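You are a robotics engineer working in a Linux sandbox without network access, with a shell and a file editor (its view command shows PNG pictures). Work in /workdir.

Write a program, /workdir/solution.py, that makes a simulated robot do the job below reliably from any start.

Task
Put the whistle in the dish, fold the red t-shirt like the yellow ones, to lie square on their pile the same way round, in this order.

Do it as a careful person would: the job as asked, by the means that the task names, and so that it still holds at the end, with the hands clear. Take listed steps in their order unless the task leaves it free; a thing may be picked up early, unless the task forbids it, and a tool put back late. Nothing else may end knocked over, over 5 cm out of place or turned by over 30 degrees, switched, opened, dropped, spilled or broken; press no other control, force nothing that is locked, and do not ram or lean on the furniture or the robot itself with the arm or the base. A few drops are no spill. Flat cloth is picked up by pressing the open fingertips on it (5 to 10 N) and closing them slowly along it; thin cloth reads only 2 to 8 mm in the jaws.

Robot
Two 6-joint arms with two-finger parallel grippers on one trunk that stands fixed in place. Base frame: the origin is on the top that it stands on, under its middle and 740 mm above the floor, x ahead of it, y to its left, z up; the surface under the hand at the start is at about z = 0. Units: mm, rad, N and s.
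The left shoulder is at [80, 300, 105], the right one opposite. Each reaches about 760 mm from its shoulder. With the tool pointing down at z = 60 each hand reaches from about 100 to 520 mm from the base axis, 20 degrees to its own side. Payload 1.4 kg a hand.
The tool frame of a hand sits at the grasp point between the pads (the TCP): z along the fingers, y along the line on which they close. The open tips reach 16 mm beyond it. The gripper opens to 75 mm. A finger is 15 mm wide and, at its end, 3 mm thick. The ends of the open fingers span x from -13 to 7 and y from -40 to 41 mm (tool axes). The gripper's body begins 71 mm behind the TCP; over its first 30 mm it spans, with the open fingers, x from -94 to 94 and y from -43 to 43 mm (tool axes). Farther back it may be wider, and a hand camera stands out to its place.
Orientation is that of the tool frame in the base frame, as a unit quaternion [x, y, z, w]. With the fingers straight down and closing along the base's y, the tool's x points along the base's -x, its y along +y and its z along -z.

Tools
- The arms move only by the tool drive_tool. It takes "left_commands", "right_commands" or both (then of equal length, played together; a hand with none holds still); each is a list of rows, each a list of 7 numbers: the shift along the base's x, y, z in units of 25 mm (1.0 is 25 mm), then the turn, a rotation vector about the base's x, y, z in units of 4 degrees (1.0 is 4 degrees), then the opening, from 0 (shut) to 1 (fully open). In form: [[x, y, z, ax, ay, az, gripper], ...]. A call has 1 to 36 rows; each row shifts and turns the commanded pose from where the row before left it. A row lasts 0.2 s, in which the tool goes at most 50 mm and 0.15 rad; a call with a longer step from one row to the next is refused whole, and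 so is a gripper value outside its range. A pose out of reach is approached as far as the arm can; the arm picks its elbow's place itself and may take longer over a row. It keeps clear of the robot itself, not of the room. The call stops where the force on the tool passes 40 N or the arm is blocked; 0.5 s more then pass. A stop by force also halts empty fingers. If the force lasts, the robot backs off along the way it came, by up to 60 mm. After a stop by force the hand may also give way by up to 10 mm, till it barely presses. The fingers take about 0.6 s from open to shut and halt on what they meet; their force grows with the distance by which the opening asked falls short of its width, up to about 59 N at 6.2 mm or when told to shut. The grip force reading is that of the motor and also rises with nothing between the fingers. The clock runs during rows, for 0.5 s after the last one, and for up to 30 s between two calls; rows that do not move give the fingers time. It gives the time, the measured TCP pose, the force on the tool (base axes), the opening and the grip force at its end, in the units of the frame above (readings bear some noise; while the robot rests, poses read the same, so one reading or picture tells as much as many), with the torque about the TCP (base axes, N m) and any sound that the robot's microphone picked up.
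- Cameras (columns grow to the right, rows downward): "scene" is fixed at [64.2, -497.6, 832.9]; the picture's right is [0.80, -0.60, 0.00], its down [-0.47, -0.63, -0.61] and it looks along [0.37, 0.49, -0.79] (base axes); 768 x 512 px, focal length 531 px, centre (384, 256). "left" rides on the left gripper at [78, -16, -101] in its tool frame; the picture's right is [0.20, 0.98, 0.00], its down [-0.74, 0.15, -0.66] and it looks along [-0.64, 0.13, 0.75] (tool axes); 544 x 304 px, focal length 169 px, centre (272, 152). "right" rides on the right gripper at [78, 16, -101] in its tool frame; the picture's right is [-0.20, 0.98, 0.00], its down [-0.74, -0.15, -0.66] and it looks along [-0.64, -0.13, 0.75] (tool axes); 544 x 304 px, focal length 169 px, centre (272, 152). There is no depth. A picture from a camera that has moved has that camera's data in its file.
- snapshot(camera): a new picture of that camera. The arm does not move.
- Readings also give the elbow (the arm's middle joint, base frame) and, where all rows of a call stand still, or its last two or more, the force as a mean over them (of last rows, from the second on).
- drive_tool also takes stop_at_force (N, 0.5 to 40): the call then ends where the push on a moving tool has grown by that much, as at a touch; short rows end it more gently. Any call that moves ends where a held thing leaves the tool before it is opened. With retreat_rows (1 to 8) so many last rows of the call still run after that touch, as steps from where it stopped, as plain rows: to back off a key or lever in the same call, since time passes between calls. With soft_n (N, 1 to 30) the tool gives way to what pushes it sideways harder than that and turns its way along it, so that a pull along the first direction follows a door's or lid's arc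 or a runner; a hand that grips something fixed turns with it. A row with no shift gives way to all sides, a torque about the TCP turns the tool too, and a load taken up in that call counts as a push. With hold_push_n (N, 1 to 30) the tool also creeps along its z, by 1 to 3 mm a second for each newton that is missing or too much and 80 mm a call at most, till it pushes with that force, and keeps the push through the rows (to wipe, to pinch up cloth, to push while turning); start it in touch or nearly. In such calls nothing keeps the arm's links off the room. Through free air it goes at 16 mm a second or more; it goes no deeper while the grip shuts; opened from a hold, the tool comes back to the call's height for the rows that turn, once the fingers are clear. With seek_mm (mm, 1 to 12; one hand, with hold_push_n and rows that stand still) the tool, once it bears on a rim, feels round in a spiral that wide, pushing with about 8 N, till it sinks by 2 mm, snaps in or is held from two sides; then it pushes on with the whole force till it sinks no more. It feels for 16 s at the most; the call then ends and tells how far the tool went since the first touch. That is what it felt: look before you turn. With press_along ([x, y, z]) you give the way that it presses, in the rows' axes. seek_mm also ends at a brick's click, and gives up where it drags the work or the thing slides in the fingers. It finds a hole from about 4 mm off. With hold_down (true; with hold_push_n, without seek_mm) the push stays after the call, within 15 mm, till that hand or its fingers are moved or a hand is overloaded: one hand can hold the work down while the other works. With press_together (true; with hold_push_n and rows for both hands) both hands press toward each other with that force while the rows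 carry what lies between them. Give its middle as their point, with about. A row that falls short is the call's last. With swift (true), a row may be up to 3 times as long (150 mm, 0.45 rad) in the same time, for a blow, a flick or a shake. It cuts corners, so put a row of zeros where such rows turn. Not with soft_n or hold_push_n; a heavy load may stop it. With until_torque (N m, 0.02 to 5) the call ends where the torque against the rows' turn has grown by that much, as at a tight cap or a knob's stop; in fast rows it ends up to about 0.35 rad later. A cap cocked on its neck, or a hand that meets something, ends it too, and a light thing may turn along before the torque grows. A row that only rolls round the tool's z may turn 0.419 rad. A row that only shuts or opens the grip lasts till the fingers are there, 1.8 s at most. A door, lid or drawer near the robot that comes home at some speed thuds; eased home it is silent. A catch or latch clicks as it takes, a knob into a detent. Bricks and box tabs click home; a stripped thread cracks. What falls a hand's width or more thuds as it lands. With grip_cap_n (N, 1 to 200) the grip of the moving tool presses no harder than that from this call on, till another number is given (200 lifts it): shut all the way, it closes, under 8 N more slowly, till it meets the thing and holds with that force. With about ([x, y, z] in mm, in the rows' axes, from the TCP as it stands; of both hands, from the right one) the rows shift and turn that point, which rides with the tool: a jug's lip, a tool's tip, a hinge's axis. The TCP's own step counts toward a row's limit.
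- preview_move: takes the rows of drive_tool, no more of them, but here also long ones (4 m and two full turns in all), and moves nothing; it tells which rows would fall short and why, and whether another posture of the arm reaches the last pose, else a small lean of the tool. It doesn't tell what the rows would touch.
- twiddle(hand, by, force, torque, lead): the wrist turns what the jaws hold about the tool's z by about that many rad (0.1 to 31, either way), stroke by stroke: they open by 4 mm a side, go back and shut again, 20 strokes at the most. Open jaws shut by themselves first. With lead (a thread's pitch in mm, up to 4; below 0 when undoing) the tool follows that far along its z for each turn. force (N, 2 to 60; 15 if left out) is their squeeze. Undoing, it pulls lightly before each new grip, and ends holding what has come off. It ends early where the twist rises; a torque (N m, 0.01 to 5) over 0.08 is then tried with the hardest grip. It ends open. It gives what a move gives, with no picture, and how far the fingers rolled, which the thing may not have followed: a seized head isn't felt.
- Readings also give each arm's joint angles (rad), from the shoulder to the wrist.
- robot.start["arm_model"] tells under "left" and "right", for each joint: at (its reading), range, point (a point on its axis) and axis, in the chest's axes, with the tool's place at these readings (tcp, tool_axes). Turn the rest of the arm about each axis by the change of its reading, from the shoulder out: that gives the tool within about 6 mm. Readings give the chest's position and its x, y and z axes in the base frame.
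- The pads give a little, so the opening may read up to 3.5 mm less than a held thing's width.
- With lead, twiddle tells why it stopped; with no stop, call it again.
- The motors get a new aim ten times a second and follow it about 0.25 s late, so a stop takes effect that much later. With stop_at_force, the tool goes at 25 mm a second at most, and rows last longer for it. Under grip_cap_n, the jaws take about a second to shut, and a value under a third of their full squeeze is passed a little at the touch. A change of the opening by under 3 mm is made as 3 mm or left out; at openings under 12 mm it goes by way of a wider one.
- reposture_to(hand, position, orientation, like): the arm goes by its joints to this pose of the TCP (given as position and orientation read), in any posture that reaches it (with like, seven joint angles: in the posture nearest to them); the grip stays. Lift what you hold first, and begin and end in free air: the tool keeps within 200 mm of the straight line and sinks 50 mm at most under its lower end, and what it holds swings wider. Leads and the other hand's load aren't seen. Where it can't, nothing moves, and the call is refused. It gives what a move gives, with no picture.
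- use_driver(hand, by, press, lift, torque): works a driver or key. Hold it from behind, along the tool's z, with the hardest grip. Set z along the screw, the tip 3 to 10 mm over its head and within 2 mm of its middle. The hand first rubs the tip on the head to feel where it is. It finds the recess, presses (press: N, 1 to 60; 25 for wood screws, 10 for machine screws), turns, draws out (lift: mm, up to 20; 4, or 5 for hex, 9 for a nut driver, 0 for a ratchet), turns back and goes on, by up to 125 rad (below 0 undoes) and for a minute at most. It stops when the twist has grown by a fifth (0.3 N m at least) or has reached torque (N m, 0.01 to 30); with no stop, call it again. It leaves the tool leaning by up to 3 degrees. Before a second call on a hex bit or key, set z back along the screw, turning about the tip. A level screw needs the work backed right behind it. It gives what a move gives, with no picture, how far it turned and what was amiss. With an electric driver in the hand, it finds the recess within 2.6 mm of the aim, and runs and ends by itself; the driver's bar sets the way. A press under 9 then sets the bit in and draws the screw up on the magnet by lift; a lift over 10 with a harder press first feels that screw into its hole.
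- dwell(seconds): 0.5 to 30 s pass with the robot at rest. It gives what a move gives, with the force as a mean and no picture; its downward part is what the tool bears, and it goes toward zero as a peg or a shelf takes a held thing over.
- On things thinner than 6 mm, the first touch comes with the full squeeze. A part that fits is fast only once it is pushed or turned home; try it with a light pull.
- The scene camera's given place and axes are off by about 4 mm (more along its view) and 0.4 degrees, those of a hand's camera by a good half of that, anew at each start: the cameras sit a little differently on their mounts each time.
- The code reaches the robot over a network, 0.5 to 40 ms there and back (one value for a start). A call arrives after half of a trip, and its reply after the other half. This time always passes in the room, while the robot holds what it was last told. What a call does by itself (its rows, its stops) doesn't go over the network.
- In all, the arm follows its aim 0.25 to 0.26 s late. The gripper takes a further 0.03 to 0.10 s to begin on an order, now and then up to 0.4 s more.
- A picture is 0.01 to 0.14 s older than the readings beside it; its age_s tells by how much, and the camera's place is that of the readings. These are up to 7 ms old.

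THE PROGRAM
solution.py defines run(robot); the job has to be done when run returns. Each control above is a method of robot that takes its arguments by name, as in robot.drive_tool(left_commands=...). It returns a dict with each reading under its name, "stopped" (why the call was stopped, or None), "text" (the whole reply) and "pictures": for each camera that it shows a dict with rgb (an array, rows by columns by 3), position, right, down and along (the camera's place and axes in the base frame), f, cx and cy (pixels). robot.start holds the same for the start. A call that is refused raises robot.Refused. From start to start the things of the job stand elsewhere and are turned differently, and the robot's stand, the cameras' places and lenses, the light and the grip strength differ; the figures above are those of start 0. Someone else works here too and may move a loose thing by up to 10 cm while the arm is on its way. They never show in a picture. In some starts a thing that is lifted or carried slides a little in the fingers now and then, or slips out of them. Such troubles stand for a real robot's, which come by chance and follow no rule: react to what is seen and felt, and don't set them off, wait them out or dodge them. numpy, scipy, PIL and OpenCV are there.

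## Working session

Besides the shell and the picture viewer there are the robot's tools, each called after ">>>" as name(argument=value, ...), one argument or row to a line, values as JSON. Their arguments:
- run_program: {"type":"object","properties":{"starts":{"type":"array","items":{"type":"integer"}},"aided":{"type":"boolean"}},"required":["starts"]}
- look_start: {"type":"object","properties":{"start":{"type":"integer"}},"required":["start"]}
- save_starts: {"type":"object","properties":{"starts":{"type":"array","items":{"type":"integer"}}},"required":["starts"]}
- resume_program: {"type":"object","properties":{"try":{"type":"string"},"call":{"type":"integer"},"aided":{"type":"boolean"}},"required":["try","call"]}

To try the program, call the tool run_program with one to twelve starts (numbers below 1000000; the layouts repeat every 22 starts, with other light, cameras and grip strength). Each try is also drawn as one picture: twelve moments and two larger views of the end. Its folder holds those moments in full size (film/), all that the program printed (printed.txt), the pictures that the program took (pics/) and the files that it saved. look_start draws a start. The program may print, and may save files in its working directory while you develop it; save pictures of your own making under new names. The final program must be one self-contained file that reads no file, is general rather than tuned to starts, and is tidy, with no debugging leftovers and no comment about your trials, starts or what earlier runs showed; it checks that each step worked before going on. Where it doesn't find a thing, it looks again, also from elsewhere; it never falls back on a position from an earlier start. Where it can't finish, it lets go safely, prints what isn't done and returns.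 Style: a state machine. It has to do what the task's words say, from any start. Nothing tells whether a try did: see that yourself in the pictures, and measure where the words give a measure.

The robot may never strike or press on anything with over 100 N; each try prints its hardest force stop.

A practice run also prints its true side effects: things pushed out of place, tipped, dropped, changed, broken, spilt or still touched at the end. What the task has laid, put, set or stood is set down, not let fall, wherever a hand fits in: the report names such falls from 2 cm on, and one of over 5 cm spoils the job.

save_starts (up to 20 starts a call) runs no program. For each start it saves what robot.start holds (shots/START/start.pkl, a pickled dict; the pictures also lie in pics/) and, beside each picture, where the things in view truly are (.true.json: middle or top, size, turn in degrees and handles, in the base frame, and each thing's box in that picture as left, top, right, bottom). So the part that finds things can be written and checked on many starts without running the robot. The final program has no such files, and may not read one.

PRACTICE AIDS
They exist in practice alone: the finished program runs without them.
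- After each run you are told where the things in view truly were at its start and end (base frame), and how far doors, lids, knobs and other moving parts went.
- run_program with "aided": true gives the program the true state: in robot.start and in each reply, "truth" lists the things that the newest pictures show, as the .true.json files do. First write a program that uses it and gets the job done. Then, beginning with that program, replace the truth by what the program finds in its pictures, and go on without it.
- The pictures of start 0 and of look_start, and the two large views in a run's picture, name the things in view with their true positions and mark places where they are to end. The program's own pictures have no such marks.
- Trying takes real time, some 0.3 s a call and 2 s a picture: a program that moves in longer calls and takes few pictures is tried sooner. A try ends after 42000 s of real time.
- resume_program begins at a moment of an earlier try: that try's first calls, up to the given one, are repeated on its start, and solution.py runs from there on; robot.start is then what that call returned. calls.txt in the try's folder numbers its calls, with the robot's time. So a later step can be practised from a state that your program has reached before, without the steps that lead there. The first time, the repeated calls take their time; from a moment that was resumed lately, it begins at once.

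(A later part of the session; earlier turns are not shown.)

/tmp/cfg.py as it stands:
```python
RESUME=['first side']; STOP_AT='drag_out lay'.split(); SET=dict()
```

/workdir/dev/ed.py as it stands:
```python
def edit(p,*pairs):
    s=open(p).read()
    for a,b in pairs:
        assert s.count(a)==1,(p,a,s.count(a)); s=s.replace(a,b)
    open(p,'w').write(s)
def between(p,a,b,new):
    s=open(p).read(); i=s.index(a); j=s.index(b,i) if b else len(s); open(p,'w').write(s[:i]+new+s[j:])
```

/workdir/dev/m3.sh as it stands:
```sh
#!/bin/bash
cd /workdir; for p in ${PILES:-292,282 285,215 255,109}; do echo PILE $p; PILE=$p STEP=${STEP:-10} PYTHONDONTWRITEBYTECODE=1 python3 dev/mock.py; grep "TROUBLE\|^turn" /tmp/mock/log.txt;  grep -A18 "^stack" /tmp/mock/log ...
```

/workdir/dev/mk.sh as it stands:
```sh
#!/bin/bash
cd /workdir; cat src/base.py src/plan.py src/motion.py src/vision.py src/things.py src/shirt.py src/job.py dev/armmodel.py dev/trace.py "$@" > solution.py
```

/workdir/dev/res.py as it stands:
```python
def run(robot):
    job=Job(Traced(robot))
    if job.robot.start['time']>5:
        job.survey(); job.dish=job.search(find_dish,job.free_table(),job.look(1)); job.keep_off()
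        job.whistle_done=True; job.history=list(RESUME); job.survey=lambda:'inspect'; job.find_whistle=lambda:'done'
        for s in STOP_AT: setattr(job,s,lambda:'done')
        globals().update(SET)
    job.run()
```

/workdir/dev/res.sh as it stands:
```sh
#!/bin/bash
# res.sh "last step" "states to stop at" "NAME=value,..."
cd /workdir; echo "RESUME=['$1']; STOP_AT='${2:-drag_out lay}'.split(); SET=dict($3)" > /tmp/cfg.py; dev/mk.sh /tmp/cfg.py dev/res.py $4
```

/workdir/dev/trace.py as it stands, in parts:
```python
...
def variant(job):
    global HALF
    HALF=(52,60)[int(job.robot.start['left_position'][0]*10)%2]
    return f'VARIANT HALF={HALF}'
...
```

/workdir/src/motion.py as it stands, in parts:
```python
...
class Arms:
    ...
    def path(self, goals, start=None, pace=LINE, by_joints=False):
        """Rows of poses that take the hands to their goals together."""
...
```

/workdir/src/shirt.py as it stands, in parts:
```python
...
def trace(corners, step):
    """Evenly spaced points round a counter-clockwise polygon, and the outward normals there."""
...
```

```bash
cd /workdir && cat src/vision.py src/things.py; cat dev/mock.py
```

```text
class Grid:
    """Square cells over a part of the table; the first index runs along x, the second along y."""

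    def __init__(self, low, high, cell):
        self.low, self.cell = at_height(low, 0), cell
        steps = [np.arange(a, b, cell) for a, b in zip(low[:2], high[:2])]
        self.points = np.stack(np.meshgrid(*steps, [0.0], indexing="ij"), axis=-1)[:, :, 0]

    def sample(self, image, points, order=0):
        index = np.moveaxis((points - self.low)[..., :2], -1, 0) / self.cell
        return ndimage.map_coordinates(image.astype(np.float32), index, order=order, mode="nearest")

    def depth(self, mask):
        """Distance to the outline of the mask: above zero inside it, below zero outside."""
        inside, outside = (cv2.distanceTransform(np.uint8(m), cv2.DIST_L2, 5) for m in (mask, ~mask))
        return np.where(mask, inside - 0.5, 0.5 - outside) * self.cell

    def disc(self, radius):
        size = 2 * int(radius / self.cell + 0.5) + 1
        return cv2.getStructuringElement(cv2.MORPH_ELLIPSE, (size, size))

    def opened(self, mask, radius):
        return cv2.morphologyEx(np.uint8(mask), cv2.MORPH_OPEN, self.disc(radius)) > 0

    def closed(self, mask, radius):
        return cv2.morphologyEx(np.uint8(mask), cv2.MORPH_CLOSE, self.disc(radius)) > 0

    def grown(self, mask, radius):
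        return cv2.dilate(np.uint8(mask), self.disc(radius)) > 0

    def rectangle(self, mask):
        """The tightest rectangle round a mask, with the bearing of its long side."""
        centre, size, angle = cv2.minAreaRect(np.float32(self.points[mask][:, :2]))
        angle = np.radians(angle) + (np.pi / 2 if size[0] < size[1] else 0)
        return Block(at_height(centre, 0), wrap(angle, np.pi), (vec(max(size), min(size)) + self.cell) / 2, 0.0)

    def hull(self, mask):
        cells = np.int32(np.argwhere(mask)[:, ::-1])
        return cv2.fillConvexPoly(np.zeros(mask.shape, np.uint8), cv2.convexHull(cells), 1) > 0


TABLE = Grid((40, -800), (680, 500), 2.5)


def blobs(mask):
    """The connected parts of a mask, largest first."""
    labels, count = ndimage.label(mask)
    sizes = np.bincount(labels.ravel())[1:]
    return [labels == k + 1 for k in np.argsort(-sizes)[:min(count, 8)]]


class Picture:
    """A camera picture, with the robot's own parts blanked out."""

    def __init__(self, data, balls, radii, gripper=None):
        self.rgb = np.float32(data["rgb"])
        self.position = np.array(data["position"], float)
        self.axes = np.array([data["right"], data["down"], data["along"]], float)
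        self.focal, self.centre = data["f"], vec(data["cx"], data["cy"]) - 0.5
        self.neutral, self.trust = np.zeros(3), 1.0
        self.clear = np.full(self.rgb.shape[:2], 255, np.uint8)
        for pixel, depth, radius in zip(*self.project(balls), radii):
            if depth > radius + 20:
                stretch = np.hypot(1, norm(pixel - self.centre) / self.focal)
                cv2.circle(self.clear, np.int32(pixel).tolist(), int((radius + 8) * self.focal / depth * stretch), 0, -1)
        if gripper is not None:
            hull = cv2.convexHull(np.int32(self.project(gripper)[0]))
            cv2.fillConvexPoly(self.clear, hull, 0)
            cv2.polylines(self.clear, [hull], True, 0, 9)

    def project(self, points):
        local = (points - self.position) @ self.axes.T
        return self.centre + self.focal * local[..., :2] / np.maximum(local[..., 2:], 1), local[..., 2]

    def flatten(self, grid, z):
        """Logarithms of the colours seen on the level z, against the table top's own, and how well
        each cell is seen (0: not at all)."""
        points = grid.points + z * UP
        pixels, depth = self.project(points)
        pixels = np.float32(np.clip(pixels, -9, 9999))
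        colours = cv2.remap(self.rgb, pixels, None, cv2.INTER_LINEAR, borderMode=cv2.BORDER_REPLICATE)
        seen = (cv2.remap(self.clear, pixels, None, cv2.INTER_LINEAR) == 255) & (depth > 1)
        distance = norm(points - self.position)
        steepness = (self.position[2] - z) / distance
        quality = seen * (steepness > 0.35) * steepness ** 2 * self.focal / distance
        return np.log(colours + 8) - self.neutral, self.trust * quality

    def table_colour(self):
        """The commonest grey on the table, or None where too little of it shows."""
        colours, quality = self.flatten(TABLE, 0)
        colours = colours[(quality > 0) & (np.abs(TABLE.points[..., 0] - 305) < 195)]
        colours = colours[np.abs(np.diff(colours)).max(axis=1) < 0.25]
        return np.median(colours, axis=0) if len(colours) > 500 else None


class View:
    """What pictures show on one level, sorted by colour; each cell comes from those that see it best."""

    def __init__(self, pictures, z, choosy=3):
        colours, quality = (np.array(a) for a in zip(*(picture.flatten(TABLE, z) for picture in pictures)))
        weights = (quality / (quality.max(axis=0) + 1e-9))[..., None] ** choosy
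        colours = (colours * weights).sum(axis=0) / (weights.sum(axis=0) + 1e-9)
        self.seen = quality.max(axis=0) > 0
        self.light = colours.mean(axis=-1)
        red_green, green_blue = colours[..., 0] - colours[..., 1], colours[..., 1] - colours[..., 2]
        grey = (np.abs(red_green) < 0.22) & (np.abs(green_blue) < 0.22)
        self.red = self.seen & (red_green - green_blue > 0.35) & (red_green > 0.45)
        self.yellow = self.seen & (green_blue - red_green > 0.25) & (green_blue > 0.45)
        self.warmth = self.seen * np.minimum(red_green + green_blue, 4 * np.minimum(red_green, green_blue + 0.05))
        self.whiteness = self.seen * (self.light - np.abs(red_green) / 2 - np.abs(green_blue))
        self.bare = self.seen & grey & (np.abs(self.light) < 0.4)

    def grain(self):
        """The fine pattern of the bare table top, and where that shows."""
        bare = np.float32(~TABLE.grown(~self.bare, 8))
        fine, coarse = (cv2.GaussianBlur(np.float32(self.light) * bare, (0, 0), s)
                        / (cv2.GaussianBlur(bare, (0, 0), s) + 1e-6) for s in (1.2, 7))
        return np.clip(fine - coarse, -0.05, 0.05) * bare, bare


class Eyes:
    """Takes pictures, and finds where a hand camera truly is from the pattern of the table top."""

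    POLE = np.outer(np.arange(30, 900, 25), UP)
    POLE_RADII = np.where(POLE[:, 2] < 130, 45, 18)
    ARM_RADII = np.maximum(Kinematics.RADII, 38)

    def __init__(self, arms):
        self.arms = arms
        self.neutral = {}
        self.grain, self.weight = np.zeros((2,) + TABLE.points.shape[:2], np.float32)
        self.errors = {h: [] for h in HANDS}

    def picture(self, camera):
        data = self.arms.robot.snapshot(camera=camera)["pictures"][camera]
        balls = [self.arms.kin[h].balls(self.arms.joints(h))[:12 if h == camera else None] for h in HANDS]
        radii = [self.ARM_RADII[:len(b)] for b in balls]
        picture = Picture(data, np.vstack(balls + [self.POLE]), np.concatenate(radii + [self.POLE_RADII]),
                          self.gripper_hull(camera) if camera in HANDS else None)
        if self.neutral.get(camera) is None:
            self.neutral[camera] = picture.table_colour()
        if self.neutral[camera] is not None:
            picture.neutral = self.neutral[camera]
        if camera in HANDS:
            tcp, axes = self.arms.pose(camera).position, picture.axes
            local = axes @ (tcp - picture.position)
            if self.register(picture):
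                self.errors[camera].append((tcp, picture.position + local @ picture.axes - tcp,
                                            turn_between(axes.T, picture.axes.T)))
            else:
                picture.trust = 0.3
                picture.position = picture.position + self.error(camera, tcp)
        return picture

    def misreading(self, hand, point):
        """The shift and the turn by which a hand near this point truly differs from how it is read."""
        if not self.errors[hand]:
            return np.zeros((2, 3))
        known = np.array(self.errors[hand])
        return np.average(known[:, 1:], axis=0, weights=1 / (norm(known[:, 0] - point) ** 2 + 30 ** 2) ** 2)

    def error(self, hand, point):
        return self.misreading(hand, point)[0] * vec(1, 1, 0)

    def gripper_hull(self, hand):
        pose, half = self.arms.pose(hand), self.arms.width(hand) / 2
        outline = ((5, half + 3, 12), (-14, half + 3, 16), (-2, half + 22, -62), (-80, half + 30, -55),
                   (-10, 62, -75), (-10, 55, -105), (-80, 55, -130))
        return pose.position + np.array([(x, side * y, z) for side in (-1, 1) for x, y, z in outline]) @ pose.axes.T

    def learn(self, picture):
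        """Add the table's pattern from a picture of known pose, where none is known yet."""
        pattern, bare = View([picture], 0).grain()
        new = (bare > 0) & (self.weight == 0) & (picture.trust == 1)
        self.grain[new], self.weight[new] = pattern[new], 1

    def matches(self, picture, reach):
        """Points of the table as the picture places them, and where their pattern truly lies."""
        pattern, bare = View([picture], 0).grain()
        padded, side, pairs = np.pad(self.grain, reach), 12, []
        for i in range(side, len(bare) - side, 7):
            for j in range(side, len(bare[0]) - side, 7):
                patch = np.s_[i - side:i + side, j - side:j + side]
                if bare[patch].mean() > 0.7 and self.weight[patch].mean() > 0.6:
                    window = padded[i - side:i + side + 2 * reach, j - side:j + side + 2 * reach]
                    _, score, _, at = cv2.minMaxLoc(cv2.matchTemplate(window, pattern[patch], cv2.TM_CCOEFF_NORMED))
                    if score > 0.45:
                        pairs.append(TABLE.points[i, j] + np.outer((0, TABLE.cell), vec(at[1] - reach, at[0] - reach, 0)))
        return np.swapaxes(np.reshape(pairs, (-1, 2, 3)), 0, 1)

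    def register(self, picture):
        """Correct the picture's pose; tells whether that worked."""
        position, axes, change = picture.position, picture.axes, np.zeros(6)

        def pose(change):
            return position + 9 * change[:3], axes @ turn(0.06 * change[3:]).T

        def misses(change):
            place, turned = pose(change)
            world = rays @ turned
            return (place - world * place[2] / world[:, 2:] - true)[:, :2]

        def residuals(change, spread):
            miss = misses(change)
            return np.append(miss / np.hypot(spread, norm(miss))[:, None], change / 2)

        for reach, spreads in ((24, (25, 10, 5)), (8, (5, 3)), (4, (3,))):
            seen, true = self.matches(picture, reach)
            if len(seen) < 12:
                break
            rays = (seen - picture.position) @ picture.axes.T
            for spread in spreads:
                change = optimize.least_squares(residuals, change, args=(spread,), max_nfev=30).x
            picture.position, picture.axes = pose(change)
        else:
            if (norm(misses(change)) < 3).sum() > max(10, 0.6 * len(seen)) and np.abs(change).max() < 4:
                return True
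        picture.position, picture.axes = position, axes
        return False


WHISTLE_HALF, DISH_HALF, PILE_HALF = vec(27, 11), vec(51, 36), vec(108, 88)
WHISTLE_TOP, DISH_TOP, PILE_TOP = 22.0, 18.0, 50.0
FOLDED_HALF = vec(114, 94)


def find_box(strength, seen, levels, half, limit):
    """The patch that stands out in strength and comes nearest to a rectangle of this size, or None."""
    best, area = None, 4 * half.prod() / TABLE.cell ** 2
    for level in levels:
        labels, _ = ndimage.label(strength > level, np.ones((3, 3)))
        sizes = np.bincount(labels.ravel())
        for label in np.flatnonzero((sizes > 0.3 * area) & (sizes < 2 * area)):
            patch = labels == label
            box, hull = TABLE.rectangle(patch), TABLE.hull(patch)
            around = TABLE.grown(hull, 12) & ~TABLE.grown(hull, 5)
            misfit = (np.abs(box.half - half).sum() + 30 * max(0.85 - hull.sum() * TABLE.cell ** 2 / (4 * box.half.prod()), 0)
                      + 25 * (strength[around] > level - 0.08).mean() + 25 * max(0.8 - seen[around].mean(), 0))
            if misfit < limit:
                best, limit = box, misfit
    return best


def find_whistle(pictures, area):
    view = View(pictures, WHISTLE_TOP / 2)
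    cloth = TABLE.grown(TABLE.opened(view.red | view.yellow, 20), 12)
    strength = np.where(area & view.seen & ~cloth, view.warmth, 9)
    box = find_box(strength, view.seen, np.arange(0.25, 1.3, 0.1), WHISTLE_HALF, 17)
    return box and box._replace(top=WHISTLE_TOP)


def find_dish(pictures, area):
    view = View(pictures, DISH_TOP - 2)
    cloth = TABLE.closed(TABLE.opened(view.red | view.yellow, 15), 60)
    box = find_box(view.whiteness * (area & ~cloth), view.seen, np.arange(0.08, 0.6, 0.05), DISH_HALF, 11)
    return box and box._replace(top=DISH_TOP)


def footprint(pictures, colour, levels, area):
    """The rectangle that a thick flat thing of this colour covers on all of the levels, or None."""
    parts = [blobs(TABLE.closed(TABLE.opened(getattr(View(pictures, z), colour) & area, 4), 15)) for z in levels]
    common = all(parts) and np.all([TABLE.hull(part[0]) for part in parts], axis=0)
    return TABLE.rectangle(common) if np.any(common) else None


def find_pile(pictures, area):
    """The yellow pile, with its yaw pointing from the collar to the fold, or None."""
    box = footprint(pictures, "yellow", (PILE_TOP - 4, 14), area)
    if box is None or np.abs(box.half - PILE_HALF).max() > 14:
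        return None
    view = View(pictures, PILE_TOP - 4)
    printed = box.local(TABLE.points[box.holds(TABLE.points, -20) & view.seen & ~view.yellow])[:, 0]
    return box._replace(yaw=wrap(box.yaw + np.pi * (printed.mean() < 0)), top=PILE_TOP) if len(printed) else None


def front_edge(pictures):
    """How far ahead the table top reaches."""
    bare = blobs(TABLE.opened(View(pictures, 0).bare, 8))
    return np.percentile(TABLE.points[bare[0]][:, 0], 99.5) + 12
"""Kinematics-only stand-in for the robot with a flat picture world, to catch errors before a slow run."""
import pickle, json, sys, numpy as np, importlib.util, os, cv2, glob, time
from scipy.spatial.transform import Rotation
sys.path[:0]=['/workdir/src','/workdir/dev']
from base import Kinematics, vec, gap
from armmodel import ARM_MODEL
from util import load_pic
KIN={h:Kinematics(h,ARM_MODEL[h]) for h in ('left','right')}
CAM={'left':(vec(78,-16,-100.3),vec(.203,.979,0),vec(-.643,.133,.754)),'right':(vec(77.7,14.8,-100.5),vec(-.203,.979,0),vec(-.643,-.133,.754))}
def H(c,z): 
    K=np.array([[c['f'],0,c['cx']-.5],[0,c['f'],c['cy']-.5],[0,0,1]]); R=np.array([c['right'],c['down'],c['along']])
    return K@R@np.array([[1,0,0],[0,1,0],[0,0,z]]-np.outer(c['position'],[0,0,1]))
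rng=np.random.default_rng(0); g=cv2.GaussianBlur(rng.normal(0,1,(700,400)),(0,0),2.5); TEX=np.uint8(np.dstack([125+g/g.std()*5]*3)); FRONT=float(os.environ.get('FRONT',570))
TEX[:,int((FRONT+100)/2):]=(170,120,80); TM=np.array([[2,0,-100],[0,2,-850],[0,0,1.]])
RED,WHITE,YEL=(170,55,45),(215,205,195),(190,150,40)
def rect(x,y,a,b,yaw=0): 
    c,s=np.cos(yaw),np.sin(yaw); return np.array([(a,b),(-a,b),(-a,-b),(a,-b)])/2@np.array([[c,s],[-s,c]])+(x,y)
def render(c,things,size):
    im=cv2.warpPerspective(TEX,H(c,0)@TM,size,borderValue=(150,100,70))
    for poly,z,col in things:
        uv=H(c,z)@np.c_[poly,np.ones(len(poly))].T
        if uv[2].min()>5: cv2.fillPoly(im,[np.int32((uv[:2]/uv[2]).T*16)],col,cv2.LINE_AA,4)
        else:
            m=np.zeros((700,400),np.uint8); cv2.fillPoly(m,[np.int32((poly-(-100,-850))/2)],255); m=cv2.warpPerspective(m,H(c,z)@TM,size); im[m>127]=col
    return im
PX,PY=eval(os.environ.get('PILE','285,209'))
class Refused(Exception): pass
class Mock:
    Refused=Refused
    def __init__(s,m):
        s.start=pickle.load(open(f'/workdir/shots/4/start.pkl','rb')); s.start['truth']=None; s.start['time']=10.*int(os.environ.get('STEP',0))
        s.r={k:v for k,v in s.start.items()}; s.pre={}; s.k=int(os.environ.get('STEP',0)); s.held=False; s.cam=load_pic('/workdir/shots/0/pics/000_scene.png')
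        y=min(PY-88-45,60)-30; yf=min(y,-25)
        S=lambda sh,x,y:(sh.corners[:,:2]+(x,y),5,RED); pr=lambda x,y,z=5:(rect(x,y,70,70),z,WHITE)
        heap=[(rect(390,-380,170,170,.5),5,RED)]
        s.seq=[heap,heap,[(rect(330,y-400,120,330,.1),5,RED)],[(np.array([(330,y),(270,y-200),(330,y-470),(390,y-200)])-(0,110),5,RED)],[S(m.HEM_RIGHT,130,y-470)],[S(m.BY_SLEEVES,130,y-225),pr(220,y-225)],
               [S(m.HEM_LEFT,130,y+15)],[S(m.SIDEWAYS,245,y+20)],[S(m.SIDEWAYS,245,y+20),pr(245,y-250)],[(np.maximum(m.SIDEWAYS.corners[:,:2],(-92,-999))+(245,yf+24),5,RED)],
               [(rect(240,yf+24-215,178,425,-.06),5,RED)],[(rect(240,min(PY-88-38,35)-108,188,228,-.06),5,RED)],[(rect(PX,PY,222,185),58,RED),pr(PX+40,PY,58)]]
    def drive_tool(s,left_commands=None,right_commands=None,swift=False,**kw):
        r=dict(s.r); QS={h:[KIN[h].from_readings(r[h+'_joint angles'])] for h in KIN}; s.n=getattr(s,'n',0)+1
        if left_commands and right_commands: assert len(left_commands)==len(right_commands)
        for h,rows in (('left',left_commands),('right',right_commands)):
            if not rows: continue
            assert 1<=len(rows)<=36
            p=np.array(r[h+'_position'],float); R=Rotation.from_quat(r[h+'_orientation'])
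            p[2]-=s.pre.pop(h,0)
            if kw.get('hold_push_n'): s.pre[h]=12 if kw['hold_push_n']>4 else 6
            for row in rows:
                d=np.array(row[:3])*25; rv=np.radians(np.array(row[3:6])*4); f=3 if swift else 1
                assert np.linalg.norm(d)<=50*f and np.linalg.norm(rv)<=.15*f and 0<=row[6]<=1,(d,rv)
                p=p+d; R=Rotation.from_rotvec(rv)*R
                q,mg=KIN[h].inverse(p,R.as_matrix())
                QS[h].append(q)
                if mg<0 and (q[2]<.45 or np.delete(np.minimum(q-KIN[h].low,KIN[h].high-q),2).min()<0): print('MOCK unreachable',h,p.round(),q.round(2))
            q=q.copy(); q[[0,4,5]]*=KIN[h].sign; q[4]+=np.pi/2; r[h+'_joint angles']=list(np.insert(q,2,0))
            r[h+'_position']=list(map(float,p.round(1))); r[h+'_orientation']=list(map(float,R.as_quat())); r[h+'_gripper_width']=max(17 if s.k==0 else 4,75*row[6]); r[h+'_grip_force']=15 if row[6]==0 else 0
        BL={h:KIN[h].balls(np.array(QS[h])) for h in KIN}; RR=Kinematics.RADII; G=gap(BL['left'],RR,BL['right'],RR)
        C=min((np.linalg.norm(np.maximum(np.abs(b[:,3:-2]-(PX,PY,0))-(114,94,50),0),axis=-1)-RR[3:-2]).min() for b in BL.values())
        S=min(gap(b[:,13:],RR[13:],b[:,:6],RR[:6]).min() for b in BL.values())
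        if G.min()<22 or C<10 or S<12: print(f'MOCK step {s.k} call {s.n}: arms {G.min():.0f} (row {G.argmin()}/{len(G)-1}) pile {C:.0f} self {S:.0f}')
        held=r['left_grip_force']+r['right_grip_force']>5
        if s.held and not held: s.k=min(s.k+1,len(s.seq)-1)
        s.held=held
        r['time']=round(r['time']+.5+.2*len(rows or left_commands),1); r['pictures']={}
        r['stopped']=None; r['text']=''; s.r=r
        return s.r
    def snapshot(s,camera):
        s.n=getattr(s,'n',0)+1
        things=[(rect(PX,PY,270,220),8,(200,150,100))]+[(rect(PX,PY,216,178),z,YEL) for z in (14,30,46)]+[(rect(PX+50,PY,60,90),46,WHITE),(rect(506,265,100,70),16,(210,210,210)),
                (rect(506,265,51,19) if s.k else rect(488,130,51,19,1),11,(230,110,40))]+s.seq[12 if s.k==11 and s.held and s.r['left_position'][1]>PY else s.k]
        if camera=='scene': c=dict(s.cam); c['rgb']=render(c,things,(768,512))
        else:
            p=np.array(s.r[camera+'_position']); R=Rotation.from_quat(s.r[camera+'_orientation']).as_matrix(); o,r,a=CAM[camera]
            c=dict(position=p+R@o,right=R@r,down=R@np.cross(a,r),along=R@a,f=169,cx=272,cy=152); c['rgb']=render(c,things,(544,304))
        return {'stopped':None,'pictures':{camera:c}}
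    def dwell(s,seconds): return s.r
    def preview_move(s,**k): return {'text':'ok'}
if __name__=='__main__':
    spec=importlib.util.spec_from_file_location('sol','/workdir/solution.py'); m=importlib.util.module_from_spec(spec); spec.loader.exec_module(m)
    os.makedirs('/tmp/mock',exist_ok=True); os.chdir('/tmp/mock')
    m.run(Mock(m))
```

```bash
cd /workdir && dev/res.sh "first side" "" "" && time PILES="292,282 282,235 285,185 255,109" STEP=9 dev/m3.sh
```

```text
PILE 292,282
MOCK step 10 call 43: arms 22 (row 2/7) pile 72 self 159
MOCK step 11 call 70: arms 13 (row 4/7) pile 46 self 162
MOCK step 11 call 71: arms 17 (row 0/12) pile 70 self 163
MOCK step 11 call 75: arms 21 (row 0/2) pile 69 self 163
turn [[371,-25,0],[461,-299,0]] {left:[261,-32,15] right:[208,-316,15]} [0,0,0] 0.52 0
turn [[319,-33,0],[183,-26,0]] {left:[302,-379,20] right:[160,-371,20]} [48,239,0] 1.43 0.06
stack [[302,6,0],[199,13,0]] 197 <292,281 0d 222x185> [390,281,70] 2.38 0.55
      l [297,31,12] z[-0.50,-0.30,-0.80] y[-0.20,0.90,-0.30] r [199,39,10] z[0.30,-0.20,-0.90] y[-0,1,-0.20]
      l [304,1,57] z[-0.50,-0.50,-0.70] y[-0.30,0.80,-0.40] r [197,9,57] z[0.20,-0.10,-1] y[0,1,-0.10]
      l [297,-112,286] z[-0.20,-0.90,-0.50] y[0.20,0.40,-0.90] r [190,-105,287] z[0.40,0.40,-0.80] y[-0.10,0.90,0.40]
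      l [189,334,234] z[0.60,0.30,-0.80] y[-0.80,0.30,-0.50] r [185,227,235] z[-0.20,0.80,-0.50] y[-1,-0.10,0.30]
      l [390,334,70] z[0,-0.40,-0.90] y[-0.90,0.40,-0.20] r [390,227,70] z[0.70,0.40,-0.60] y[-0.70,0.10,-0.70]
PILE 282,235
MOCK step 10 call 43: arms 22 (row 2/7) pile 66 self 159
MOCK step 11 call 72: arms 12 (row 2/5) pile 35 self 152
MOCK step 11 call 73: arms 17 (row 0/12) pile 35 self 163
MOCK step 11 call 77: arms 22 (row 0/2) pile 57 self 163
turn [[371,-25,0],[461,-299,0]] {left:[261,-32,15] right:[208,-316,15]} [0,0,0] 0.52 0
turn [[319,-33,0],[183,-26,0]] {left:[302,-379,20] right:[160,-371,20]} [48,239,0] 1.43 0.06
stack [[303,6,0],[199,13,0]] 197 <282,234 0d 222x185> [380,233,70] 2.38 0.55
      l [297,31,12] z[-0.50,-0.30,-0.80] y[-0.20,0.90,-0.30] r [199,39,10] z[0.30,-0.20,-0.90] y[-0,1,-0.20]
      l [304,1,57] z[-0.50,-0.50,-0.70] y[-0.30,0.80,-0.40] r [197,9,57] z[0.20,-0.10,-1] y[0,1,-0.10]
      l [297,-112,286] z[-0.20,-0.90,-0.50] y[0.20,0.40,-0.90] r [190,-105,287] z[0.40,0.40,-0.80] y[-0.10,0.90,0.40]
      l [193,287,234] z[0.60,0.10,-0.80] y[-0.80,0.20,-0.60] r [189,180,235] z[-0.20,0.70,-0.60] y[-1,-0,0.30]
      l [379,287,70] z[-0.10,-0.30,-0.90] y[-0.90,0.40,-0.10] r [380,180,70] z[-0.10,0.70,-0.70] y[-1,0.10,0.30]
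PILE 285,185
MOCK step 10 call 43: arms 22 (row 2/7) pile 23 self 159
MOCK step 11 call 71: arms 2 (row 4/7) pile 9 self 141
MOCK step 11 call 72: arms 9 (row 0/12) pile 9 self 152
MOCK step 11 call 76: arms 7 (row 1/4) pile 28 self 129
MOCK step 11 call 77: arms 20 (row 0/23) pile 45 self 129
turn [[371,-25,0],[461,-299,0]] {left:[261,-32,15] right:[208,-316,15]} [0,0,0] 0.52 0
turn [[319,-33,0],[183,-26,0]] {left:[302,-379,20] right:[160,-371,20]} [48,239,0] 1.43 0.07
stack [[303,6,0],[199,13,0]] 197 <285,184 0d 222x185> [382,183,70] 3.77 1.31
      l [304,31,12] z[-0.40,-0.20,-0.90] y[0,1,-0.30] r [197,39,10] z[0.30,-0.20,-0.90] y[-0.10,1,-0.20]
      l [304,1,57] z[-0.50,-0.50,-0.70] y[0.30,0.70,-0.60] r [197,9,57] z[0.20,-0.10,-1] y[-0,1,-0.10]
      l [297,-112,286] z[-0.20,-0.90,-0.50] y[0.20,0.40,-0.90] r [190,-105,287] z[0.40,0.40,-0.80] y[-0.10,0.90,0.40]
      l [177,237,234] z[0.60,-0.10,-0.80] y[-0.60,0.40,-0.60] r [173,130,235] z[-0,0.50,-0.90] y[-1,0,0.10]
      l [382,237,70] z[0,-0.40,-0.90] y[-1,0.10,-0.10] r [383,130,70] z[-0.20,0.70,-0.70] y[-0.90,0.10,0.40]
PILE 255,109
MOCK step 10 call 46: arms -6 (row 4/5) pile 34 self 109
MOCK step 10 call 47: arms 6 (row 0/12) pile 83 self 109
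MOCK step 10 call 56: arms 32 (row 7/9) pile 61 self 12
MOCK step 11 call 73: arms -1 (row 4/7) pile 17 self 150
MOCK step 11 call 74: arms 1 (row 1/12) pile 17 self 183
MOCK step 11 call 78: arms -33 (row 3/4) pile 16 self 160
MOCK step 11 call 79: arms -19 (row 0/25) pile 49 self 106
turn [[371,-52,0],[461,-327,0]] {left:[261,-60,15] right:[208,-343,15]} [0,0,0] 0.56 0
turn [[319,-63,0],[183,-53,-0]] {left:[301,-408,20] right:[159,-399,20]} [40,199,0] 2.10 2.63
stack [[302,-47,0],[199,-39,0]] 197 <255,109 0d 222x185> [352,109,70] 5.05 4.89
      l [296,-22,10] z[0.10,-0.20,-1] y[-0.30,0.90,-0.20] r [192,-13,12] z[0.20,-0.20,-1] y[-0.20,0.90,-0.30]
      l [304,-51,57] z[0.10,-0.50,-0.90] y[-0.20,0.90,-0.50] r [196,-44,58] z[0,0.10,-1] y[-0.20,1,0.10]
      l [297,-164,286] z[0.40,-0.80,-0.50] y[0.30,0.60,-0.70] r [190,-157,288] z[0.60,0.50,-0.60] y[-0.20,0.80,0.60]
      l [129,163,234] z[0.50,-0.40,-0.80] y[-0.40,0.70,-0.60] r [129,56,236] z[-0.10,0.40,-0.90] y[-1,0,0.20]
      l [352,163,70] z[0,-0,-1] y[-0.90,0.30,-0] r [353,55,70] z[-0.50,0.70,-0.60] y[-0.70,0.20,0.70]
real	0m58.518s
user	0m58.906s
sys	0m1.563s
```

```bash
cd /workdir && dev/res.sh "second side" "" "HALF=60" && time PILES="292,282 282,235 285,185 281,125 255,109" STEP=10 dev/m3.sh; grep -n "def stack" -A14 dev/old/src_054/job.py
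```

```text
PILE 292,282
MOCK step 10 call 25: arms 22 (row 2/7) pile 72 self 159
MOCK step 11 call 52: arms 15 (row 4/7) pile 72 self 157
turn [[319,-33,0],[183,-26,0]] {left:[302,-379,20] right:[160,-371,20]} [48,239,0] 1.43 0.33
stack [[310,6,0],[191,14,0]] 197 <292,281 0d 222x185> [390,281,70] 1.87 0.61
      l [304,31,12] z[-0.50,-0.40,-0.80] y[-0.20,0.90,-0.30] r [188,39,10] z[0.20,-0.20,-1] y[-0.10,1,-0.20]
      l [312,1,57] z[-0.50,-0.50,-0.70] y[-0.30,0.90,-0.40] r [189,9,57] z[0.20,-0.10,-1] y[-0.10,1,-0.10]
      l [305,-112,287] z[-0.20,-0.90,-0.50] y[0.20,0.40,-0.90] r [182,-104,287] z[0.40,0.40,-0.80] y[-0.10,0.90,0.40]
      l [186,343,235] z[0.60,0.30,-0.80] y[-0.80,0.20,-0.50] r [182,219,235] z[-0.30,0.80,-0.60] y[-0.90,-0.10,0.40]
      l [390,343,70] z[0,-0.40,-0.90] y[-0.90,0.40,-0.20] r [390,219,70] z[0.30,0.50,-0.80] y[-0.90,0.10,-0.30]
PILE 282,235
MOCK step 10 call 25: arms 22 (row 2/7) pile 66 self 159
MOCK step 11 call 54: arms 15 (row 4/7) pile 31 self 157
turn [[319,-33,0],[183,-26,0]] {left:[302,-379,20] right:[160,-371,20]} [48,240,0] 1.43 0.34
stack [[311,6,0],[191,13,0]] 197 <281,234 0d 220x185> [379,233,70] 1.89 0.22
      l [304,31,12] z[-0.50,-0.40,-0.80] y[-0.20,0.90,-0.30] r [188,39,10] z[0.20,-0.20,-1] y[-0.10,1,-0.20]
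      l [312,1,57] z[-0.50,-0.50,-0.70] y[-0.30,0.80,-0.40] r [189,9,57] z[0.20,0.10,-1] y[-0.10,1,0.10]
      l [305,-112,287] z[-0.20,-0.90,-0.50] y[0.20,0.40,-0.90] r [182,-104,287] z[0.40,0.40,-0.80] y[-0.10,0.90,0.40]
      l [193,295,235] z[0.60,0.20,-0.80] y[-0.80,0.10,-0.60] r [189,172,235] z[-0.20,0.70,-0.60] y[-1,-0,0.30]
      l [379,295,70] z[-0.10,-0.30,-0.90] y[-0.90,0.40,-0.10] r [379,171,70] z[0,0.60,-0.80] y[-0.90,0.30,0.20]
PILE 285,185
MOCK step 10 call 25: arms 22 (row 2/7) pile 23 self 159
MOCK step 11 call 53: arms 3 (row 3/6) pile 6 self 154
MOCK step 11 call 54: arms 12 (row 0/12) pile 6 self 157
MOCK step 11 call 58: arms 15 (row 0/2) pile 28 self 167
turn [[319,-33,0],[183,-26,0]] {left:[302,-379,20] right:[160,-371,20]} [48,239,0] 1.43 0.48
stack [[311,6,0],[191,13,0]] 197 <285,184 0d 222x185> [382,183,70] 3.40 0.59
      l [311,32,12] z[-0.40,-0.30,-0.90] y[-0,1,-0.30] r [187,39,10] z[0.20,-0.20,-1] y[-0.20,1,-0.20]
      l [312,1,57] z[-0.50,-0.30,-0.80] y[-0.10,0.90,-0.30] r [189,9,57] z[0.20,0.10,-1] y[-0.10,1,0]
      l [305,-112,287] z[0.10,-0.80,-0.60] y[-0,0.60,-0.80] r [182,-104,287] z[0.40,0.50,-0.80] y[-0.10,0.90,0.50]
      l [182,245,235] z[0.60,-0.10,-0.80] y[-0.50,0.70,-0.50] r [177,122,235] z[-0,0.50,-0.90] y[-1,0,0.10]
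      l [383,245,70] z[-0.10,-0.30,-0.90] y[-1,0.20,0] r [383,122,70] z[-0.20,0.70,-0.70] y[-0.90,0.20,0.40]
PILE 281,125
MOCK step 10 call 28: arms -6 (row 4/5) pile 40 self 122
MOCK step 10 call 29: arms 6 (row 0/12) pile 83 self 122
MOCK step 11 call 55: arms 5 (row 6/7) pile 17 self 156
MOCK step 11 call 56: arms 5 (row 11/12) pile 17 self 192
MOCK step 11 call 60: arms 5 (row 0/3) pile 17 self 186
MOCK step 11 call 61: arms -1 (row 6/25) pile 53 self 108
turn [[319,-46,0],[183,-38,-0]] {left:[301,-392,20] right:[159,-383,20]} [40,198,0] 2.03 2.59
stack [[310,-31,0],[191,-24,0]] 195 <281,125 0d 220x182> [378,124,70] 4.77 1.38
      l [304,-7,10] z[0.10,-0.20,-1] y[-0.20,0.90,-0.20] r [184,2,12] z[0.20,-0.20,-1] y[-0.20,0.90,-0.30]
      l [312,-36,57] z[0,-0.20,-1] y[-0.60,0.80,-0.20] r [189,-28,57] z[0.20,-0.30,-0.90] y[-0.20,0.90,-0.30]
      l [305,-149,285] z[0.30,-0.80,-0.50] y[0.20,0.60,-0.80] r [182,-140,285] z[0.60,0.30,-0.70] y[-0.10,0.90,0.30]
      l [155,186,233] z[0.60,-0.40,-0.70] y[-0.40,0.60,-0.70] r [156,63,233] z[-0.20,0.50,-0.80] y[-1,0,0.20]
      l [378,186,70] z[-0.10,0,-1] y[-0.90,0.30,0.10] r [378,62,70] z[-0.50,0.80,-0.40] y[-0.70,-0,0.70]
PILE 255,109
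MOCK step 10 call 28: arms -6 (row 4/5) pile 33 self 109
MOCK step 10 call 29: arms 6 (row 0/12) pile 83 self 109
MOCK step 10 call 38: arms 33 (row 7/9) pile 61 self 11
MOCK step 11 call 55: arms 27 (row 3/6) pile -6 self 179
MOCK step 11 call 56: arms 27 (row 0/12) pile -6 self 184
MOCK step 11 call 60: arms 33 (row 0/2) pile -3 self 177
turn [[319,-63,0],[183,-53,-0]] {left:[301,-408,20] right:[159,-399,20]} [40,199,0] 2.10 2.60
stack [[310,-46,0],[191,-39,0]] 197 <255,109 0d 222x185> [353,109,70] 4.60 0.42
      l [304,-22,12] z[-0.50,-0.40,-0.80] y[-0.20,0.90,-0.30] r [191,-13,10] z[0.30,-0.20,-0.90] y[0,1,-0.20]
      l [312,-51,57] z[-0.50,-0.50,-0.70] y[-0.30,0.90,-0.40] r [188,-43,57] z[0.20,-0.10,-1] y[0.10,1,-0.10]
      l [305,-165,287] z[0.10,-0.80,-0.60] y[-0,0.60,-0.80] r [182,-157,287] z[0.40,0.50,-0.80] y[-0.10,0.90,0.50]
      l [129,170,235] z[0.50,-0.50,-0.70] y[-0.60,0.50,-0.70] r [129,47,235] z[-0.10,0.40,-0.90] y[-1,0,0.20]
      l [353,171,70] z[-0.10,-0.30,-0.90] y[-0.90,0.40,-0.10] r [353,47,70] z[-0.30,0.50,-0.80] y[-0.90,0.10,0.50]
536:    def stack(self):
537-        """Lift the folded shirt by its fold, set its collar on that of the pile and lay it down from there."""
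538-        arms, box = self.arms, self.cloth.box(np.pi / 2)
539-        pile = self.pile = self.search(find_pile, self.table(), self.look(1))
540-        along, side, out = heading(box.yaw), heading(box.yaw - np.pi / 2), heading(pile.yaw)
541-        collar, swing = box.local(self.cloth.collar(box)), wrap(pile.yaw + np.pi - box.yaw)
542-        edge = pile.centre - FOLDED_HALF[0] * out + 0.3 * collar[1] * np.cross(UP, out) + pile.top * UP
543-        start, offsets = box.centre + (box.half[0] - DEPTH) * along, pair(66, -66)
544-        hang = box.half[0] - DEPTH - collar[0]
545-        spots = {h: Spot(start + offsets[h] * side, box.yaw + np.pi + skew, 0.15, DEPTH + 22.0, (0.28, 0.2))
546-                 for h, skew in pair(0.36, 0.55).items()}
547-
548-        def upright(z):
549-            """The place at this height over the pile that is nearest to its rear edge and within the left hand's reach."""
550-            tip = self.reading("left", edge + offsets["left"] * np.cross(UP, out) + z * UP)
real	1m0.523s
user	1m1.034s
sys	0m1.585s
```

```bash
cd /workdir && PILE=281,125 STEP=10 PYTHONDONTWRITEBYTECODE=1 python3 dev/mock.py; grep -v snap /tmp/mock/log.txt | sed -n 8,62p | cut -c1-190
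```

```text
MOCK step 10 call 28: arms -6 (row 4/5) pile 40 self 122
MOCK step 10 call 29: arms 6 (row 0/12) pile 83 self 122
MOCK step 11 call 55: arms 5 (row 6/7) pile 17 self 156
MOCK step 11 call 56: arms 5 (row 11/12) pile 17 self 192
MOCK step 11 call 60: arms 5 (row 0/3) pile 17 self 186
MOCK step 11 call 61: arms -1 (row 6/25) pile 53 self 108
LOOK 1 call 17 [second side] sideways 0.15 area 76900 print 0 hidden 0.00 trust [1,1,1]
squared <240,-229 86d 426x179> [0.92,1.00] 1.00
squared <240,-229 86d 426x179> [0.92,1.00] 1.00
STATE fold_in_half
[18] w4 t110.3 | l [335, -187, 78] F[0, 0, -1] w22.5 g0 | r [195, -192, 79] F[0, 0, 0] w22.5 g0  
  rehearse left 1 [0.10,0.09,-0]
  rehearse right 0.30 [-0.42,-0.19,-0]
[21] w5 t112.4 | l [388, 201, 466] F[0, 0, -1] w22.5 g0  
[22] w5 t114.1 | r [173, -14, 83] F[0, 0, 0] w49.0 g0  
[23] w5 t116.0 | l [311, -26, 80] F[0, 0, -1] w49.0 g0  
  aim left [0,-0,-0] [-0,-0,-0] wrong 0 3444
  aim right [0,0,0] [0,-0,0] wrong 0 3302
[26] w5 t117.5 | l [311, -26, 20] F[0, 0, -1] w49.0 g0 | r [173, -16, 24] F[0, 0, 0] w49.0 g0  
[27] w5 t120.4 | l [316, -47, 20] F[0, 0, -1] w4 g15 | r [180, -36, 24] F[0, 0, 0] w4 g15  
turn [[319,-46,0],[183,-38,-0]] {left:[301,-392,20] right:[159,-383,20]} [40,198,0] 2.03 2.59
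      l [313,-26,4] z[0.10,0,-1] y[-0.30,1,0] r [178,-17,8] z[0.30,-0.10,-0.90] y[0.30,-0.90,0.20]
      l [320,-77,105] z[0.20,-0.30,-0.90] y[-0.20,0.90,-0.30] r [179,-68,105] z[0.30,0.20,-0.90] y[-0.10,-1,-0.20]
      l [329,-34,105] z[0.10,-0.30,-0.90] y[-0.30,0.90,-0.40] r [188,-25,105] z[0.30,0.50,-0.80] y[-0.40,-0.70,-0.60]
      l [338,9,105] z[0.10,-0.20,-1] y[-0.30,0.90,-0.20] r [196,17,105] z[0.30,0.50,-0.80] y[-0.40,-0.70,-0.60]
      l [347,51,105] z[0.10,-0.10,-1] y[-0.30,1,-0.10] r [205,60,105] z[0.20,0.50,-0.80] y[-0.40,-0.70,-0.60]
      l [355,94,105] z[0.10,0.10,-1] y[-0.30,1,0] r [214,103,105] z[0.20,0.60,-0.70] y[-0.40,-0.70,-0.70]
      l [364,137,105] z[0.10,0.10,-1] y[-0.30,1,0] r [222,145,105] z[0.20,0.60,-0.70] y[-0.30,-0.70,-0.70]
      l [364,137,105] z[0.10,0.10,-1] y[-0.30,1,0] r [222,145,105] z[0.20,0.60,-0.70] y[-0.30,-0.70,-0.70]
      l [361,97,139] z[0.20,0.10,-1] y[-0.20,1,0] r [220,106,139] z[0.40,0.60,-0.70] y[-0.30,-0.70,-0.70]
      l [358,47,162] z[0.30,-0.10,-0.90] y[-0.10,1,-0.10] r [216,56,162] z[0.40,0.60,-0.70] y[-0.30,-0.60,-0.70]
      l [354,-9,170] z[0.30,-0.20,-0.90] y[0,1,-0.20] r [213,0,170] z[0.50,0.60,-0.70] y[-0.30,-0.60,-0.70]
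      l [350,-65,163] z[0.30,-0.30,-0.90] y[0.10,0.90,-0.30] r [209,-56,163] z[0.40,0.60,-0.70] y[-0.40,-0.50,-0.80]
      l [347,-116,142] z[0.30,-0.40,-0.90] y[0.20,0.90,-0.30] r [205,-107,142] z[0.40,0.60,-0.70] y[-0.50,-0.50,-0.70]
      l [344,-157,109] z[0.30,-0.30,-0.90] y[0.30,0.90,-0.30] r [203,-148,109] z[0.40,0.60,-0.70] y[-0.50,-0.50,-0.70]
      l [342,-184,67] z[0.30,-0.40,-0.90] y[0.60,0.80,-0.10] r [201,-175,67] z[0.30,0.50,-0.80] y[-0.70,-0.50,-0.60]
      l [341,-195,20] z[0.30,-0.40,-0.90] y[0.60,0.80,-0.10] r [200,-185,20] z[0.30,0.40,-0.90] y[-0.70,-0.50,-0.50]
[28] w6 t121.9 | l [317, -72, 120] F[0, 0, -1] w4 g15 | r [174, -71, 120] F[0, 0, 0] w4 g15  
[29] w6 t124.8 | l [362, 136, 121] F[0, 0, -1] w4 g15 | r [220, 135, 117] F[0, 0, 0] w4 g15  
dragged [40,198,0] [-28,-5,0] 0.32 0.98
PEEK 19
[34] w6 t128.7 | l [308, -193, 34] F[0, 0, -1] w4 g15 | r [170, -196, 35] F[0, 0, 0] w4 g15  
PEEK 22
[38] w6 t130.8 | l [306, -228, 96] F[0, 0, -1] w22.5 g0 | r [174, -228, 99] F[0, 0, 0] w22.5 g0  
STATE inspect
[39] w6 t134.7 | l [388, 201, 466] F[0, 0, -1] w22.5 g0 | r [254, -554, 369] F[0, 0, 0] w22.5 g0  
LOOK 2 call 42 [half] hem left 0.07 area 43500 print 0 hidden 0.00 trust [1,1,1]
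squared <240,-109 86d 229x189> [1.54,0.44] 1.00
STATE stack
[43] w8 t135.6 | l [448, 246, 348] F[0, 0, -1] w22.5 g0 | r [254, -554, 369] F[0, 0, 0] w22.5 g0  
[45] w8 t136.9 | l [258, 15, 370] F[0, 0, -1] w22.5 g0 | r [254, -554, 369] F[0, 0, 0] w22.5 g0  
[47] w9 t140.4 | l [378, 187, 131] F[0, 0, -1] w22.5 g0 | r [385, 50, 122] F[0, 0, 0] w22.5 g0  
  rehearse left 1 [-0.37,-0.21,0]
  rehearse right 1 [-0.06,0.25,-0]
[50] w10 t141.9 | l [388, 201, 466] F[0, 0, -1] w22.5 g0  
[51] w10 t143.8 | r [178, 4, 86] F[0, 0, 0] w56.0 g0  
[52] w10 t145.5 | l [306, -3, 85] F[0, 0, -1] w56.0 g0  
  aim left [0,0,-0] [0,0,-0] wrong 0 1867
  aim right [0,0,-0] [0,-0,0] wrong 0 3922
[55] w10 t147.4 | l [303, -4, 25] F[0, 0, -1] w56.0 g0 | r [181, 5, 27] F[0, 0, 0] w56.0 g0  
[56] w10 t150.3 | l [309, -29, 25] F[0, 0, -1] w4 g15 | r [187, -20, 27] F[0, 0, 0] w4 g15  
```

```bash
cd /workdir && python3 - <<'E'
import sys; sys.path.insert(0,'dev')
from ed import *
edit('dev/trace.py',("HALF=(52,60)[int(job.robot.start['left_position'][0]*10)%2]","HALF=60"))
E
dev/res.sh "second side" "drag_out lay" "" && time PYTHONDONTWRITEBYTECODE=1 python3 dev/mock.py; grep "STATE\|TROUBLE\|ON PILE" /tmp/mock/log.txt | tr '\n' ';' | cut -c1-1500; mkdir -p dev/old/src_055 && cp src/*.py dev/old/src_055/; sed -n 336,368p src/job.py; df -h /workdir | tail -1
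```

```text
MOCK step 10 call 175: arms 22 (row 2/7) pile 46 self 159
MOCK step 11 call 204: arms 15 (row 4/7) pile 4 self 167
MOCK step 11 call 205: arms 22 (row 0/12) pile 4 self 168
STATE survey;STATE find_whistle;STATE pick_whistle;STATE place_whistle;STATE find_whistle;STATE inspect;STATE drag_out;STATE inspect;STATE drag_out;STATE inspect;STATE lay;STATE inspect;STATE lay;STATE inspect;STATE lay;STATE inspect;STATE lay;STATE inspect;STATE lay;STATE inspect;STATE lay;STATE inspect;STATE fold_second_side;STATE inspect;STATE fold_in_half;STATE inspect;STATE stack;STATE check_pile;ON PILE <285,208 -0d 221x184> <285,209 0d 222x185> [[-3,-3],[-4,-2],[-3,-2],[-4,-1]] [0.04,1.59] 1.00 True;STATE find_whistle;
        try:
            cost = self.plan_lift(lay)[-1]
        except Stuck:
            cost = np.inf
        log("option", lay.name, [s.point.round()[:2] for s in lay.spots.values()], round(cost, 2))
        return cost < 3.5

    def grasp(self, grasps, height=60):
        """Hover, correct the aim by the hands' cameras, make sure that the shirt still lies there, and take it."""
        aimed = {h: self.eyes.error(h, at_height(g.pose.position, 0)) for h, g in grasps.items()}
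        self.arms.hover({h: g.pose for h, g in grasps.items()}, height)
        for hand, grasp in grasps.items():
            view = View([self.eyes.picture(hand)], 6)
            near = view.seen & (norm(TABLE.points - grasp.pose.position) < 130) & (np.abs(self.cloth.depth) > 22)
            wrong = near & (view.red != self.cloth.mask) & ~TABLE.grown(self.cloth.print, 15)
            error, twist = self.eyes.misreading(hand, self.arms.pose(hand).position)
            shift = (aimed[hand] - error) * vec(1, 1, 0)
            log("  aim", hand, shift.round(), np.degrees(twist).round(), "wrong", round(wrong.sum() / max(near.sum(), 1), 2), near.sum())
            if wrong.sum() > 0.25 * near.sum() > 50 and not self.failures:
                raise Stuck("the shirt has moved")
            grasps[hand] = self.plan.corrected(hand, grasp, shift, -twist)
        self.arms.take(grasps)

    def lift(self, stops, pace):
        self.arms.play(self.arms.path(stops[0], by_joints=True), slack=80)
        self.arms.settle(stops[0])
        self.arms.move(*stops[1:], pace=pace, by_joints=True)
        self.arms.check_hold(stops[0])

    def span(self):
        left, right = (self.arms.pose(h).tip for h in HANDS)
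        return norm(left + self.eyes.error("left", left) - right - self.eyes.error("right", right))

/dev/vda        252G  4.4G   77G   6% /
real	0m29.686s
user	0m30.165s
sys	0m0.476s
```

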